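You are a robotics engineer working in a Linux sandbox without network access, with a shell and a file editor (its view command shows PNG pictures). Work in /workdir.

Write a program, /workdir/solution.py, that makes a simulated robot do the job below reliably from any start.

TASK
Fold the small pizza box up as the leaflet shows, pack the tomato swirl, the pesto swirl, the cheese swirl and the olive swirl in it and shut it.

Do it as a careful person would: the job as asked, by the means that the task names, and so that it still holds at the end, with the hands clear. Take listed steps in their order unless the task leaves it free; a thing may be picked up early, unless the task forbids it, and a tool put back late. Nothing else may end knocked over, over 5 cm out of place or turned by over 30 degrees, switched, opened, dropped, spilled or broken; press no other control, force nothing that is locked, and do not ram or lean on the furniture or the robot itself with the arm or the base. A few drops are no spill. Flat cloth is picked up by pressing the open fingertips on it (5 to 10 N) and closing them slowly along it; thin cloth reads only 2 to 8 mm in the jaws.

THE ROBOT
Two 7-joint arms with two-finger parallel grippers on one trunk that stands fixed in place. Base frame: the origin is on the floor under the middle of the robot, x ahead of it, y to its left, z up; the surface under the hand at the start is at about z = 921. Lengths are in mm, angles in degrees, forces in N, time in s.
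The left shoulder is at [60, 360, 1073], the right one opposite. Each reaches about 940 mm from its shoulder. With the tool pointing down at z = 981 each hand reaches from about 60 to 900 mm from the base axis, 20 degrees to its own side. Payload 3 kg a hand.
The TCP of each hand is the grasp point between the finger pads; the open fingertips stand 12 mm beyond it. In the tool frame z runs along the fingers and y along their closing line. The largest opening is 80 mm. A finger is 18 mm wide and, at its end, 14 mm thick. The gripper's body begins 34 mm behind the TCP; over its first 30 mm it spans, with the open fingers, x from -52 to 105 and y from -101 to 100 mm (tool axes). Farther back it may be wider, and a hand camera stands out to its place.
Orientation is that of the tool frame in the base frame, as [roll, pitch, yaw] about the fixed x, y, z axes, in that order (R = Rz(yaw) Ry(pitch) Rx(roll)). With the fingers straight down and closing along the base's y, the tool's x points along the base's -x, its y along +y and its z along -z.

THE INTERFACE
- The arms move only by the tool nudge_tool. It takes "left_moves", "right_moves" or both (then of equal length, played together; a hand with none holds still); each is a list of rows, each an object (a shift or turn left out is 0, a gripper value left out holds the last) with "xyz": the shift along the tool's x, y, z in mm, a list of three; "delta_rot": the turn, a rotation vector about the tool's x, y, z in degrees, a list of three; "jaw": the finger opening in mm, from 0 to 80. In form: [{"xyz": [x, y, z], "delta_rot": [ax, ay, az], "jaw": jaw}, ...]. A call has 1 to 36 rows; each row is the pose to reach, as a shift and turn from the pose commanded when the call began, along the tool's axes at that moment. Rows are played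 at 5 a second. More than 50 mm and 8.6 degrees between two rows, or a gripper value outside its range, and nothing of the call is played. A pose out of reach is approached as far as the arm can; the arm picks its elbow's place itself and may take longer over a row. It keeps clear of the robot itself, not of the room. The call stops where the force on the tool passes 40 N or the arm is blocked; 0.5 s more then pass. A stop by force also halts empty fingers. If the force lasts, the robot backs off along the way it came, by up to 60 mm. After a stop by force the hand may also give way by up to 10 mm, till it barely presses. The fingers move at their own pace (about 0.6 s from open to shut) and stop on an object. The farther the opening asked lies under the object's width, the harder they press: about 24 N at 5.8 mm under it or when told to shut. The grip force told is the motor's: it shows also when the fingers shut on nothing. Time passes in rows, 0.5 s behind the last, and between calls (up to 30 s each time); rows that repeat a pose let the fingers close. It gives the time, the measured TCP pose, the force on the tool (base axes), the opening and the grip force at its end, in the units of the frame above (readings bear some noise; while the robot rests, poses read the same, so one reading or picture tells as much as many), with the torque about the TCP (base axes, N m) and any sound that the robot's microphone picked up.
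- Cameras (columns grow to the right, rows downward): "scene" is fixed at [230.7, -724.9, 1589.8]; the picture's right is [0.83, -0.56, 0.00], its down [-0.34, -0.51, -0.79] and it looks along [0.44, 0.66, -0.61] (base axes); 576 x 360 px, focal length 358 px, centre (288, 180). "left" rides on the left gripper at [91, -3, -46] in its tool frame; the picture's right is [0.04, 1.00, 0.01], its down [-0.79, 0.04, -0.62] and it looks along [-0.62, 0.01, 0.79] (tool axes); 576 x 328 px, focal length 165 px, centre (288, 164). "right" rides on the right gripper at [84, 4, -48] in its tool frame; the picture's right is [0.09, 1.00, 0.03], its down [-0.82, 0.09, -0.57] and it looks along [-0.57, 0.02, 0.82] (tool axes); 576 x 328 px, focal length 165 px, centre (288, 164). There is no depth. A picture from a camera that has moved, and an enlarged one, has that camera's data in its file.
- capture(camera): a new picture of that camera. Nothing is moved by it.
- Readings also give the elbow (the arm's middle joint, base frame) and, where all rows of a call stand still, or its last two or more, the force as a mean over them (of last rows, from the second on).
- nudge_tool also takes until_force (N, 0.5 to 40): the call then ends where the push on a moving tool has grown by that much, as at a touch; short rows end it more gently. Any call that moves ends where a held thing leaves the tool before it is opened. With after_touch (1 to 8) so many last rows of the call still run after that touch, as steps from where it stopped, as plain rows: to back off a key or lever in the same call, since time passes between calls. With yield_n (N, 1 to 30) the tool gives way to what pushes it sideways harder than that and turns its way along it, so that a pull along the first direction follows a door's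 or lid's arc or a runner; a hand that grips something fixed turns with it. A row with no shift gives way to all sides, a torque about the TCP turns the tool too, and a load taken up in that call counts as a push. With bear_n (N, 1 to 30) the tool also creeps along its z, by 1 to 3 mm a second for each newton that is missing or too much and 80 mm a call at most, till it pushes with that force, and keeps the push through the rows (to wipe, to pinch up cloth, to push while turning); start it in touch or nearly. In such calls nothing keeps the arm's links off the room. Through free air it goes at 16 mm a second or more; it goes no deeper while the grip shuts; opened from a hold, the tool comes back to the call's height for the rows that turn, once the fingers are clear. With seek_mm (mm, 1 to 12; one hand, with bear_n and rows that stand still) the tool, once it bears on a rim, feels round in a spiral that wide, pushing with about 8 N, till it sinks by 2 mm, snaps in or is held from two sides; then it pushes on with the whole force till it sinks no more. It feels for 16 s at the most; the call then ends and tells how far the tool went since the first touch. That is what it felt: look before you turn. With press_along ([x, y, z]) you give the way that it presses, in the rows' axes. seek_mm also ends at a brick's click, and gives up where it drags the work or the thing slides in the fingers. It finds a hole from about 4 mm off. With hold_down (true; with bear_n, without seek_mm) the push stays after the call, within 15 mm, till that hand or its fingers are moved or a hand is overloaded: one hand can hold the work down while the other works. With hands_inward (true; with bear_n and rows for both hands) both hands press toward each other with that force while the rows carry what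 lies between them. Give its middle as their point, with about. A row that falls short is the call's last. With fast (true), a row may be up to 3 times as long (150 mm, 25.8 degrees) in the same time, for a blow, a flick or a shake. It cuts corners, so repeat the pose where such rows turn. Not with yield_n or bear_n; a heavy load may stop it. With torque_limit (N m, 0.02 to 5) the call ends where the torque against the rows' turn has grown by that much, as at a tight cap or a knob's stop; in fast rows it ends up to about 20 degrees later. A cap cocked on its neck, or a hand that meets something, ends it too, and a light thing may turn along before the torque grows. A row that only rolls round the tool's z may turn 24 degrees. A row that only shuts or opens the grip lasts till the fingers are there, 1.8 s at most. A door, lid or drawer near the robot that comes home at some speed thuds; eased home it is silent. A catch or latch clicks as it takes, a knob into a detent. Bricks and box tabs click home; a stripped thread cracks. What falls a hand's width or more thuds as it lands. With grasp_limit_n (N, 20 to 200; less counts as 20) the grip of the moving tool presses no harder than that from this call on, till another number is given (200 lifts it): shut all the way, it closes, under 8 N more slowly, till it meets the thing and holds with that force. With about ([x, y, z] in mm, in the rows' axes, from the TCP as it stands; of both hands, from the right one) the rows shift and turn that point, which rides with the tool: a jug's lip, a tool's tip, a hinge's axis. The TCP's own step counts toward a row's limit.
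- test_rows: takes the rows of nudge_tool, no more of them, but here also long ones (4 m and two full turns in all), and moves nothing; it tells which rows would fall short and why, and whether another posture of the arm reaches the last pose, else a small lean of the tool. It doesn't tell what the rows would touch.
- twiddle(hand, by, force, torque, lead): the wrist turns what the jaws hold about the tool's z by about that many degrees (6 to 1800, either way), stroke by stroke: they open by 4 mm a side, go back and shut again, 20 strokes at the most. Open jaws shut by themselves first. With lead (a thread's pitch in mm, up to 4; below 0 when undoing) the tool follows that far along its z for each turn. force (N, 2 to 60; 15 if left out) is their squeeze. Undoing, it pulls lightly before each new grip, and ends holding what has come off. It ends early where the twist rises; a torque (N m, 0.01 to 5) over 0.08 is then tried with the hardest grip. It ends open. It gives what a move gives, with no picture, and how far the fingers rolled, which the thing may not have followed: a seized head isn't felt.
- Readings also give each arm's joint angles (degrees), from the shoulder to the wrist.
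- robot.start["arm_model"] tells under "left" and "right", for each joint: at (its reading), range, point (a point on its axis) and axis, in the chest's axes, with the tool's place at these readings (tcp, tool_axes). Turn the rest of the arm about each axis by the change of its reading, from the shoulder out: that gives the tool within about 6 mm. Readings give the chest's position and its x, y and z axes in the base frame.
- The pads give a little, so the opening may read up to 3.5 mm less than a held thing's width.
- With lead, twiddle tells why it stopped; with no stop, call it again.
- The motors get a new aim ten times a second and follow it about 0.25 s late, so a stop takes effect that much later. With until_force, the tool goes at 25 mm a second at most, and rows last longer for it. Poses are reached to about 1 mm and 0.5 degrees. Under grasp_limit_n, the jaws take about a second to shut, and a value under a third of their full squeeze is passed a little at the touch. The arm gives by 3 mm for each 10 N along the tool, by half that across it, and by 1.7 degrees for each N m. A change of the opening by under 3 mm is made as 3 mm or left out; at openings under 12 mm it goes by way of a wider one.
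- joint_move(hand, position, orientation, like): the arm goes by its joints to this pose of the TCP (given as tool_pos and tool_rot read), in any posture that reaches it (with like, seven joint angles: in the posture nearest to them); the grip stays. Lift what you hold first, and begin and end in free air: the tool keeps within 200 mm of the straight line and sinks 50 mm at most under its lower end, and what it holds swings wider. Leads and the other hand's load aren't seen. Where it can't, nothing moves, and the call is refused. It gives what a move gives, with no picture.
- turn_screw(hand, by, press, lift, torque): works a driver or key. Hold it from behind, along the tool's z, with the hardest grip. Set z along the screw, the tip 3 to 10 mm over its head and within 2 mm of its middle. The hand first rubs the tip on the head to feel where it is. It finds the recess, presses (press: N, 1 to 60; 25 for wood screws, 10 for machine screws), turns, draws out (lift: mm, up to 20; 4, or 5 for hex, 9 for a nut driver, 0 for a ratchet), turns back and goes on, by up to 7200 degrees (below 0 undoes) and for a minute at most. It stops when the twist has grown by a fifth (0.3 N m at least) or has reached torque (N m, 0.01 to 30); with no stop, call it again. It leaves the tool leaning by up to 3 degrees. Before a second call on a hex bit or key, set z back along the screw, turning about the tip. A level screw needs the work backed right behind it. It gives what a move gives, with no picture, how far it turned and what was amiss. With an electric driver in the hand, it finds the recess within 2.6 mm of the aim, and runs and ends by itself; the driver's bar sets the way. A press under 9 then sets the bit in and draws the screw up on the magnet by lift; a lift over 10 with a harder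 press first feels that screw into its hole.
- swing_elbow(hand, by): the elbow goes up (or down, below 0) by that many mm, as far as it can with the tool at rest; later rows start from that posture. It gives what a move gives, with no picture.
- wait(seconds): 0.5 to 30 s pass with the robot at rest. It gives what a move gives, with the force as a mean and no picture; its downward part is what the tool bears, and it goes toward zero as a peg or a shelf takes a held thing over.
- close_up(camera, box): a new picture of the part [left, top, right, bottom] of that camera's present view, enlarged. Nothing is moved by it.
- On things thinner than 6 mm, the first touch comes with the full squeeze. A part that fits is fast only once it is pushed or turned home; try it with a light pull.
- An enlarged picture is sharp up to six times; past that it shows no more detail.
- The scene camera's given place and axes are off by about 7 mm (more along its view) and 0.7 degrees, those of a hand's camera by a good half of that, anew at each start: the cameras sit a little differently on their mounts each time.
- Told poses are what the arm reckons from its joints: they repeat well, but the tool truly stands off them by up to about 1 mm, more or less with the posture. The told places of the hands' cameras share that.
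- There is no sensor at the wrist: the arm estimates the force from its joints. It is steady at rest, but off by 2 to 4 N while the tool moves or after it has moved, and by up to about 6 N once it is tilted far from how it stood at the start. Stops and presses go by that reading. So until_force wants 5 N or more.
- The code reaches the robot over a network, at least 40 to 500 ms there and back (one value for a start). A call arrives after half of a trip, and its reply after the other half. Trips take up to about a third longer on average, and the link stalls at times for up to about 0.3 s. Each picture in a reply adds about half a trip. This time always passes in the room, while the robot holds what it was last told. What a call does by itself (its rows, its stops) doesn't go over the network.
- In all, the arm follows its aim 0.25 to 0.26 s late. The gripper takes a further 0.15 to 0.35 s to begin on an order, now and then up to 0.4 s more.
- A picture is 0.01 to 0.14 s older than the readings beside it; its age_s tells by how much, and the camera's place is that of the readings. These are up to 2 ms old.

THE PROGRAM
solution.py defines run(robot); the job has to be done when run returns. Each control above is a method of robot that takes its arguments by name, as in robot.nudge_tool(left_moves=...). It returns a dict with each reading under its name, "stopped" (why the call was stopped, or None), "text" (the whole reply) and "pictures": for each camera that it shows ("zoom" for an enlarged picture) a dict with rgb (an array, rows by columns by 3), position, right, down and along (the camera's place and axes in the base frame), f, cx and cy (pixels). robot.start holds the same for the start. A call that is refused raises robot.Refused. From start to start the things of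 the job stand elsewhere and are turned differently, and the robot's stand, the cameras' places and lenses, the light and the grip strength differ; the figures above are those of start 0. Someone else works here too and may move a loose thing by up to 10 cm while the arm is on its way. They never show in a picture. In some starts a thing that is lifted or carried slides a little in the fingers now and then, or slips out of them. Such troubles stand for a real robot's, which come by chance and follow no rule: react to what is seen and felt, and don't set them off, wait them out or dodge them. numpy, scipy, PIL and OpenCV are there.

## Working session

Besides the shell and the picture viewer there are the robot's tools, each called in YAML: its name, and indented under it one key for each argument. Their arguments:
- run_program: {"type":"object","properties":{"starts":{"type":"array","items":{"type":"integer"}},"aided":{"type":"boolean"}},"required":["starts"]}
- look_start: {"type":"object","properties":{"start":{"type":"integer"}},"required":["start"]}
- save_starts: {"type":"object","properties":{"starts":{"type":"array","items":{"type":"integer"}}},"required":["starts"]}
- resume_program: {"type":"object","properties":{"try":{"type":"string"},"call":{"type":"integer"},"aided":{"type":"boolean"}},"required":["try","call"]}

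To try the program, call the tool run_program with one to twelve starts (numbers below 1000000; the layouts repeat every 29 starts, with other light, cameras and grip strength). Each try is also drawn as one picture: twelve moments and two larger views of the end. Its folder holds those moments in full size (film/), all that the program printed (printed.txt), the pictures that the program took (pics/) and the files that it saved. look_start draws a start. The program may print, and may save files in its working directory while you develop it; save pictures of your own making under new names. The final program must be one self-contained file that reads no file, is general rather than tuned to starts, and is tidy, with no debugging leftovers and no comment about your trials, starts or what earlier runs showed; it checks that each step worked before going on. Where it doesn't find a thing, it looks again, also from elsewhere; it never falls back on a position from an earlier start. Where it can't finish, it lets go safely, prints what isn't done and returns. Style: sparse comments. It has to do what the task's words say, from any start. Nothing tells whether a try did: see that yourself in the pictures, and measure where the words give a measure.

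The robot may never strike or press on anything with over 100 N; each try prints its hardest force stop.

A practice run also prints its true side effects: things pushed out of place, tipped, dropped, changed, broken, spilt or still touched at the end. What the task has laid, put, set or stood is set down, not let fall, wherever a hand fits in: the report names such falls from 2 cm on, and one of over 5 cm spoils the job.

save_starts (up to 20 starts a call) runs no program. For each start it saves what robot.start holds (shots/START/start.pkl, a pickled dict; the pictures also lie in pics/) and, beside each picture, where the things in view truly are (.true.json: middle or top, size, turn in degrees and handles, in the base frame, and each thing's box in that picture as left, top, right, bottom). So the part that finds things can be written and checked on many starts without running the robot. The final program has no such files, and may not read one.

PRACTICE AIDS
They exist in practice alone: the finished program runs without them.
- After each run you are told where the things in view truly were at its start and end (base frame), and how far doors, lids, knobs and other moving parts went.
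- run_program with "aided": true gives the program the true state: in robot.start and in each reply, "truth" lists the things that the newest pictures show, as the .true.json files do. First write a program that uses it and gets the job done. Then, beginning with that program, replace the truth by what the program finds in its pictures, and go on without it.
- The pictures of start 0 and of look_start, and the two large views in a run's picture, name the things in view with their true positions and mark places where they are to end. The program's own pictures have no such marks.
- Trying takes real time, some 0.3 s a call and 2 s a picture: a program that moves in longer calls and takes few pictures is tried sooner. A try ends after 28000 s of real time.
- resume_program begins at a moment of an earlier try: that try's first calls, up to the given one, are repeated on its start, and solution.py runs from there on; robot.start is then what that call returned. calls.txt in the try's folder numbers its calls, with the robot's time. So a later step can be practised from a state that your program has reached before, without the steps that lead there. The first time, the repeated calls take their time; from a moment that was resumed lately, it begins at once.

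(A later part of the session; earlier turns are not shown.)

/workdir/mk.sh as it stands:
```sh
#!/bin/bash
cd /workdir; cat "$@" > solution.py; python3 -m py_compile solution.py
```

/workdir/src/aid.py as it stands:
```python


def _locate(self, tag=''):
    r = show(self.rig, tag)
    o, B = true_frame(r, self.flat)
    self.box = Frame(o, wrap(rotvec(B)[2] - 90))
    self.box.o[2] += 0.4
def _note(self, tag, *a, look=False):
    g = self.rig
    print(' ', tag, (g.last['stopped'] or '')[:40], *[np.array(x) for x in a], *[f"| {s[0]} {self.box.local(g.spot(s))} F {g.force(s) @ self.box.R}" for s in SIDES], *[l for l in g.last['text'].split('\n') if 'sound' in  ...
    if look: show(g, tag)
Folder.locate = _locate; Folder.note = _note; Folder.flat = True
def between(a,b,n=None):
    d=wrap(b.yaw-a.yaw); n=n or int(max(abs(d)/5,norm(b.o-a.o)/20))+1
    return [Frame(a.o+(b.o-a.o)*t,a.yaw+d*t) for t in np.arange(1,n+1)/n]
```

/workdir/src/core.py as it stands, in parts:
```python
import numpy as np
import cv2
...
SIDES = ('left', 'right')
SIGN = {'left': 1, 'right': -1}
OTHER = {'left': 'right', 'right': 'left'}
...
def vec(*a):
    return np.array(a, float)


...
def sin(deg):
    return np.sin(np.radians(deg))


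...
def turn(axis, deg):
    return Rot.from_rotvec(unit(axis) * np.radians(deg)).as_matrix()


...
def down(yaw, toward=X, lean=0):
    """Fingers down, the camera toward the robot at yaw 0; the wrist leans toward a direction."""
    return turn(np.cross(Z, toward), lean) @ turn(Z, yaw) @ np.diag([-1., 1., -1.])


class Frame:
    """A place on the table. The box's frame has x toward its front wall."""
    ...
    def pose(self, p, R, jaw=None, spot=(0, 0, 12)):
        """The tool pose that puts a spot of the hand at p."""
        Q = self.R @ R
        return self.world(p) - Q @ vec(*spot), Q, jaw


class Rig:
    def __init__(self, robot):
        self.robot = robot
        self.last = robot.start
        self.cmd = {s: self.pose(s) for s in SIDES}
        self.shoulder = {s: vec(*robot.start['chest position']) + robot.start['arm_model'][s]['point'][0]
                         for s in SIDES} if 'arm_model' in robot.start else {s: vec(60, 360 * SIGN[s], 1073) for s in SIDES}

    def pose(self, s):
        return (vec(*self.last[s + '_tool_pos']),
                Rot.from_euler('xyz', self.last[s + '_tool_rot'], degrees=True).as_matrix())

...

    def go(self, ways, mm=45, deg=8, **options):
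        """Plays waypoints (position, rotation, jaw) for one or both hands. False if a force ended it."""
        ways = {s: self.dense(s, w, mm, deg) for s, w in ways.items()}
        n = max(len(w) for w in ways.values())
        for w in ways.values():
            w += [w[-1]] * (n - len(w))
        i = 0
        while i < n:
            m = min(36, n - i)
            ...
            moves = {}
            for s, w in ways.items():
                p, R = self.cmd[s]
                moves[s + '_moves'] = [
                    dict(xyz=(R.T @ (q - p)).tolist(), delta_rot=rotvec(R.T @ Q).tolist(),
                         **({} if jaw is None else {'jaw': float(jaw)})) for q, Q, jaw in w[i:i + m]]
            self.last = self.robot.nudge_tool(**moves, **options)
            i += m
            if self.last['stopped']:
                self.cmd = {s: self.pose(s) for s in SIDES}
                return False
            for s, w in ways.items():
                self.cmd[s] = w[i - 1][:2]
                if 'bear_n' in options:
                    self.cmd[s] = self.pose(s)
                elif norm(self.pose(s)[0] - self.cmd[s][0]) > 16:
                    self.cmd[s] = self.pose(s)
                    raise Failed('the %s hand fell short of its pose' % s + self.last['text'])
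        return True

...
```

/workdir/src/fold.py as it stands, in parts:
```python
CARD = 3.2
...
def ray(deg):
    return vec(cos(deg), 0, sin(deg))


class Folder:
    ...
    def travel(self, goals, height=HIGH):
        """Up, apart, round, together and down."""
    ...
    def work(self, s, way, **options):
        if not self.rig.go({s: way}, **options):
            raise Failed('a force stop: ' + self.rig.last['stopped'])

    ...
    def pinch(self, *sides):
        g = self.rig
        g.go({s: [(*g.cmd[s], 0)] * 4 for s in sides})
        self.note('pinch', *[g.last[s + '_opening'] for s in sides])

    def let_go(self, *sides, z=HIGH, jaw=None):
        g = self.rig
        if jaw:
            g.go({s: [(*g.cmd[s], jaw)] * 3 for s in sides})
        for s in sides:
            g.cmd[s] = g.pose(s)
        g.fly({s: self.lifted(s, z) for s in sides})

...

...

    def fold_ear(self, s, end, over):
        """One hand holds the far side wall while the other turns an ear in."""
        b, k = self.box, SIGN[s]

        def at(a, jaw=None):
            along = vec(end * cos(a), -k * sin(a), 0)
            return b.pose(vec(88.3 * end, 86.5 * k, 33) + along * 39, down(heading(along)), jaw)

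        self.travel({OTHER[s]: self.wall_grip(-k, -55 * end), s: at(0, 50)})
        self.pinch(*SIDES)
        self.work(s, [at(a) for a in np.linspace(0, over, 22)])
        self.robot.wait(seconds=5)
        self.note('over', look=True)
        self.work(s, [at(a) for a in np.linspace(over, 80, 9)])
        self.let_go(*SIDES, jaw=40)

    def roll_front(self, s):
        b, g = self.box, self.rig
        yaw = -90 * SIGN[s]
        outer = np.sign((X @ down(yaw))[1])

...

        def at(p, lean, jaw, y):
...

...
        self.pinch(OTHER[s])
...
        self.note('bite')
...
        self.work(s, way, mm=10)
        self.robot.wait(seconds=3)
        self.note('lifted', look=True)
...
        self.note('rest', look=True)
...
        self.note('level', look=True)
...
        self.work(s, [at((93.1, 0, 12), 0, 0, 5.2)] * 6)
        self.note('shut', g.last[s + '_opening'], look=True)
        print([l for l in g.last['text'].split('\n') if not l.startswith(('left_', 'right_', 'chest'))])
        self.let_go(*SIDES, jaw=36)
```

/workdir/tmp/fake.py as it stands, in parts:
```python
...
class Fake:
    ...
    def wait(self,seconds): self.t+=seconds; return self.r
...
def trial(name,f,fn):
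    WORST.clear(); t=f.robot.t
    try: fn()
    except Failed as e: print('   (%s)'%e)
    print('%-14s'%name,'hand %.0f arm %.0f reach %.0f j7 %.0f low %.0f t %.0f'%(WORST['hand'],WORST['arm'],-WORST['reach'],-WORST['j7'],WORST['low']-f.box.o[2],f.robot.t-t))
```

resume_program:
  try: "028_start26"
  call: 95
  aided: true

```text
start 26: the program crashed; ended at 258 s after 14 calls; force stops 1, the hardest at 50 N; side effects: bake box inner is still touched; bake box right side is still touched; picture: runs/029_start26/film.png
truly, at the start (base frame, mm): small pizza box middle [706.0, -223.0, 919.0], turned 60.0 degrees; tomato swirl middle [759.0, 195.0, 940.0], turned -152.0 degrees; small pizza box inside top [704.0, -223.0, 920.0], turned 60.0 degrees; pesto swirl middle [742.0, 267.0, 940.0], turned -112.0 degrees; cheese swirl middle [852.0, 218.0, 940.0], turned -30.0 degrees; olive swirl middle [851.0, 287.0, 940.0], turned -65.0 degrees; small pizza box left lid wing middle [453.0, -197.0, 919.0], turned to 0.0 degrees (shut 90.0, open 0.0); small pizza box left back ear middle [549.0, -263.0, 919.0], turned to 0.0 degrees (shut 90.0, open 0.0); small pizza box lid middle [506.0, -110.0, 919.0], turned to 0.0 degrees (shut 90.0, open 0.0); small pizza box back wall middle [604.0, -165.0, 919.0], turned to -0.0 degrees (shut 90.0, open 0.0); small pizza box lid flap middle [413.0, -57.0, 919.0], turned to 0.0 degrees (shut 90.0, open 0.0); small pizza box right lid wing middle [554.0, -20.0, 919.0], turned to 0.0 degrees (shut 90.0, open 0.0); small pizza box left side middle [650.0, -321.0, 919.0], turned to 0.0 degrees (shut 90.0, open 0.0); small serving board middle [785.0, 254.0, 923.0], turned -82.0 degrees; small pizza box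 right back ear middle [660.0, -68.0, 919.0], turned to 0.0 degrees (shut 90.0, open 0.0); small pizza box right side middle [761.0, -126.0, 919.0], turned to 0.0 degrees (shut 90.0, open 0.0)
truly, at the end (base frame, mm): small pizza box middle [491.0, -88.0, 919.0], turned 56.0 degrees; tomato swirl middle [759.0, 195.0, 940.0], turned -152.0 degrees; small pizza box inside top [490.0, -87.0, 920.0], turned 56.0 degrees; pesto swirl middle [742.0, 267.0, 940.0], turned -112.0 degrees; cheese swirl middle [852.0, 218.0, 940.0], turned -30.0 degrees; olive swirl middle [851.0, 287.0, 940.0], turned -65.0 degrees; small pizza box wall top middle [559.0, -134.0, 971.0], turned to 56.6 degrees (shut 90.0, open 0.0); small pizza box inner wall middle [536.0, -119.0, 979.0], turned to 10.8 degrees (shut 90.0, open 0.0); small pizza box front wall middle [564.0, -137.0, 944.0], turned to 97.3 degrees (shut 90.0, open 0.0); small pizza box right back ear middle [449.0, 18.0, 950.0], turned to 79.4 degrees (shut 90.0, open 0.0); small pizza box right side middle [542.0, -12.0, 944.0], turned to 77.5 degrees (shut 90.0, open 0.0); small pizza box left front ear middle [510.0, -186.0, 950.0], turned to 126.9 degrees (shut 90.0, open 0.0); small pizza box right front ear middle [587.0, -65.0, 948.0], turned to 136.5 degrees (shut 90.0, open 0.0); small pizza box back wall middle [394.0, -23.0, 919.0], turned to 0.0 degrees (shut 90.0, open 0.0); small pizza box left side middle [439.0, -165.0, 944.0], turned to 75.0 degrees (shut 90.0, open 0.0); small pizza box left back ear middle [377.0, -91.0, 951.0], turned to 79.5 degrees (shut 90.0, open 0.0)
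truly, parts that move: small pizza box left lid wing turns from 90 (shut) to 0 (open) degrees: 0 at the start, 0 to 0 on the way, 0 at the end; small pizza box left back ear turns from 90 (shut) to 0 (open) degrees: 0 at the start, -2.5 to 139.6 on the way, 79.5 at the end; small pizza box lid turns from 90 (shut) to 0 (open) degrees: 0 at the start, -2 to 0 on the way, -0.1 at the end; small pizza box back wall turns from 90 (shut) to 0 (open) degrees: -0 at the start, -0.9 to 0.9 on the way, 0 at the end; small pizza box lid flap turns from 90 (shut) to 0 (open) degrees: 0 at the start, 0 to 0 on the way, 0 at the end; small pizza box right lid wing turns from 90 (shut) to 0 (open) degrees: 0 at the start, 0 to 0.1 on the way, 0.1 at the end; small pizza box left side turns from 90 (shut) to 0 (open) degrees: 0 at the start, 0 to 135.7 on the way, 75 at the end; small pizza box right back ear turns from 90 (shut) to 0 (open) degrees: 0 at the start, -6.6 to 139.7 on the way, 79.4 at the end
##  221.2 [491.0, -90.0, 919.0] 56.0  lber 80 lfer 79 lse 79 rber 79 rfer 80 rse 78
  pinch  2.9 | l [-54.8  93.   33.4] F [0.9 1.1 0.6] | r [171.9   0.5  11.4] F [-0.1  0.1 -1. ]
  bite  | l [-55.6  93.3  33.4] F [-3.3  1.9  1. ] | r [161.8  -0.5   2.8] F [ 6.8 -1.4  1.1]
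  lifted  | l [-54.9  93.2  33.5] F [-1.1  0.8  0.6] | r [70.3  0.6 95. ] F [ 3.9  0.1 -0.1]
## lifted 240.4 [492.0, -89.0, 919.0] 56.0  fwl 77 iwl 6 lber 80 lfer 86 lse 77 rber 79 rfer 86 rse 78 wtp 6
  rest  | l [-54.5  93.1  33.5] F [0.2 0.  0.3] | r [181.4   0.5 112.5] F [-0.9 -0.  -0.8]
## rest 246.8 [493.0, -89.0, 919.0] 57.0  fwl 41 lber 80 lfer 82 rber 79 rfer 82 rse 78
  level  | l [-55.9  93.2  33.3] F [-4.9  2.6 -0.9] | r [76.6  0.3 51.9] F [ 6.1 -3.6  6.2]
## level 255.1 [490.0, -88.0, 919.0] 56.0  fwl 98 iwl 12 lber 80 lfer 127 lse 74 rber 79 rfer 142 rse 78 wtp 53
Traceback (most recent call last):
  File "solution.py", line 442, in run
    f.roll_front('right'); f.locate('front')
    ~~~~~~~~~~~~^^^^^^^^^
  File "solution.py", line 342, in roll_front
    self.work(s, [at((93.3, 0, z), lean, jaw, jaw / 2) for z, lean, jaw in
    ~~~~~~~~~^^^^^^^^^^^^^^^^^^^^^^^^^^^^^^^^^^^^^^^^^^^^^^^^^^^^^^^^^^^^^
  File "solution.py", line 210, in work
    raise Failed('a force stop: ' + self.rig.last['stopped'])
<run_path>.Failed: a force stop: stopped in row 9 (right hand): the force on the tool passed its limit at 50 N (the readings are from after the stop); the commanded pose is now the measured one
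```

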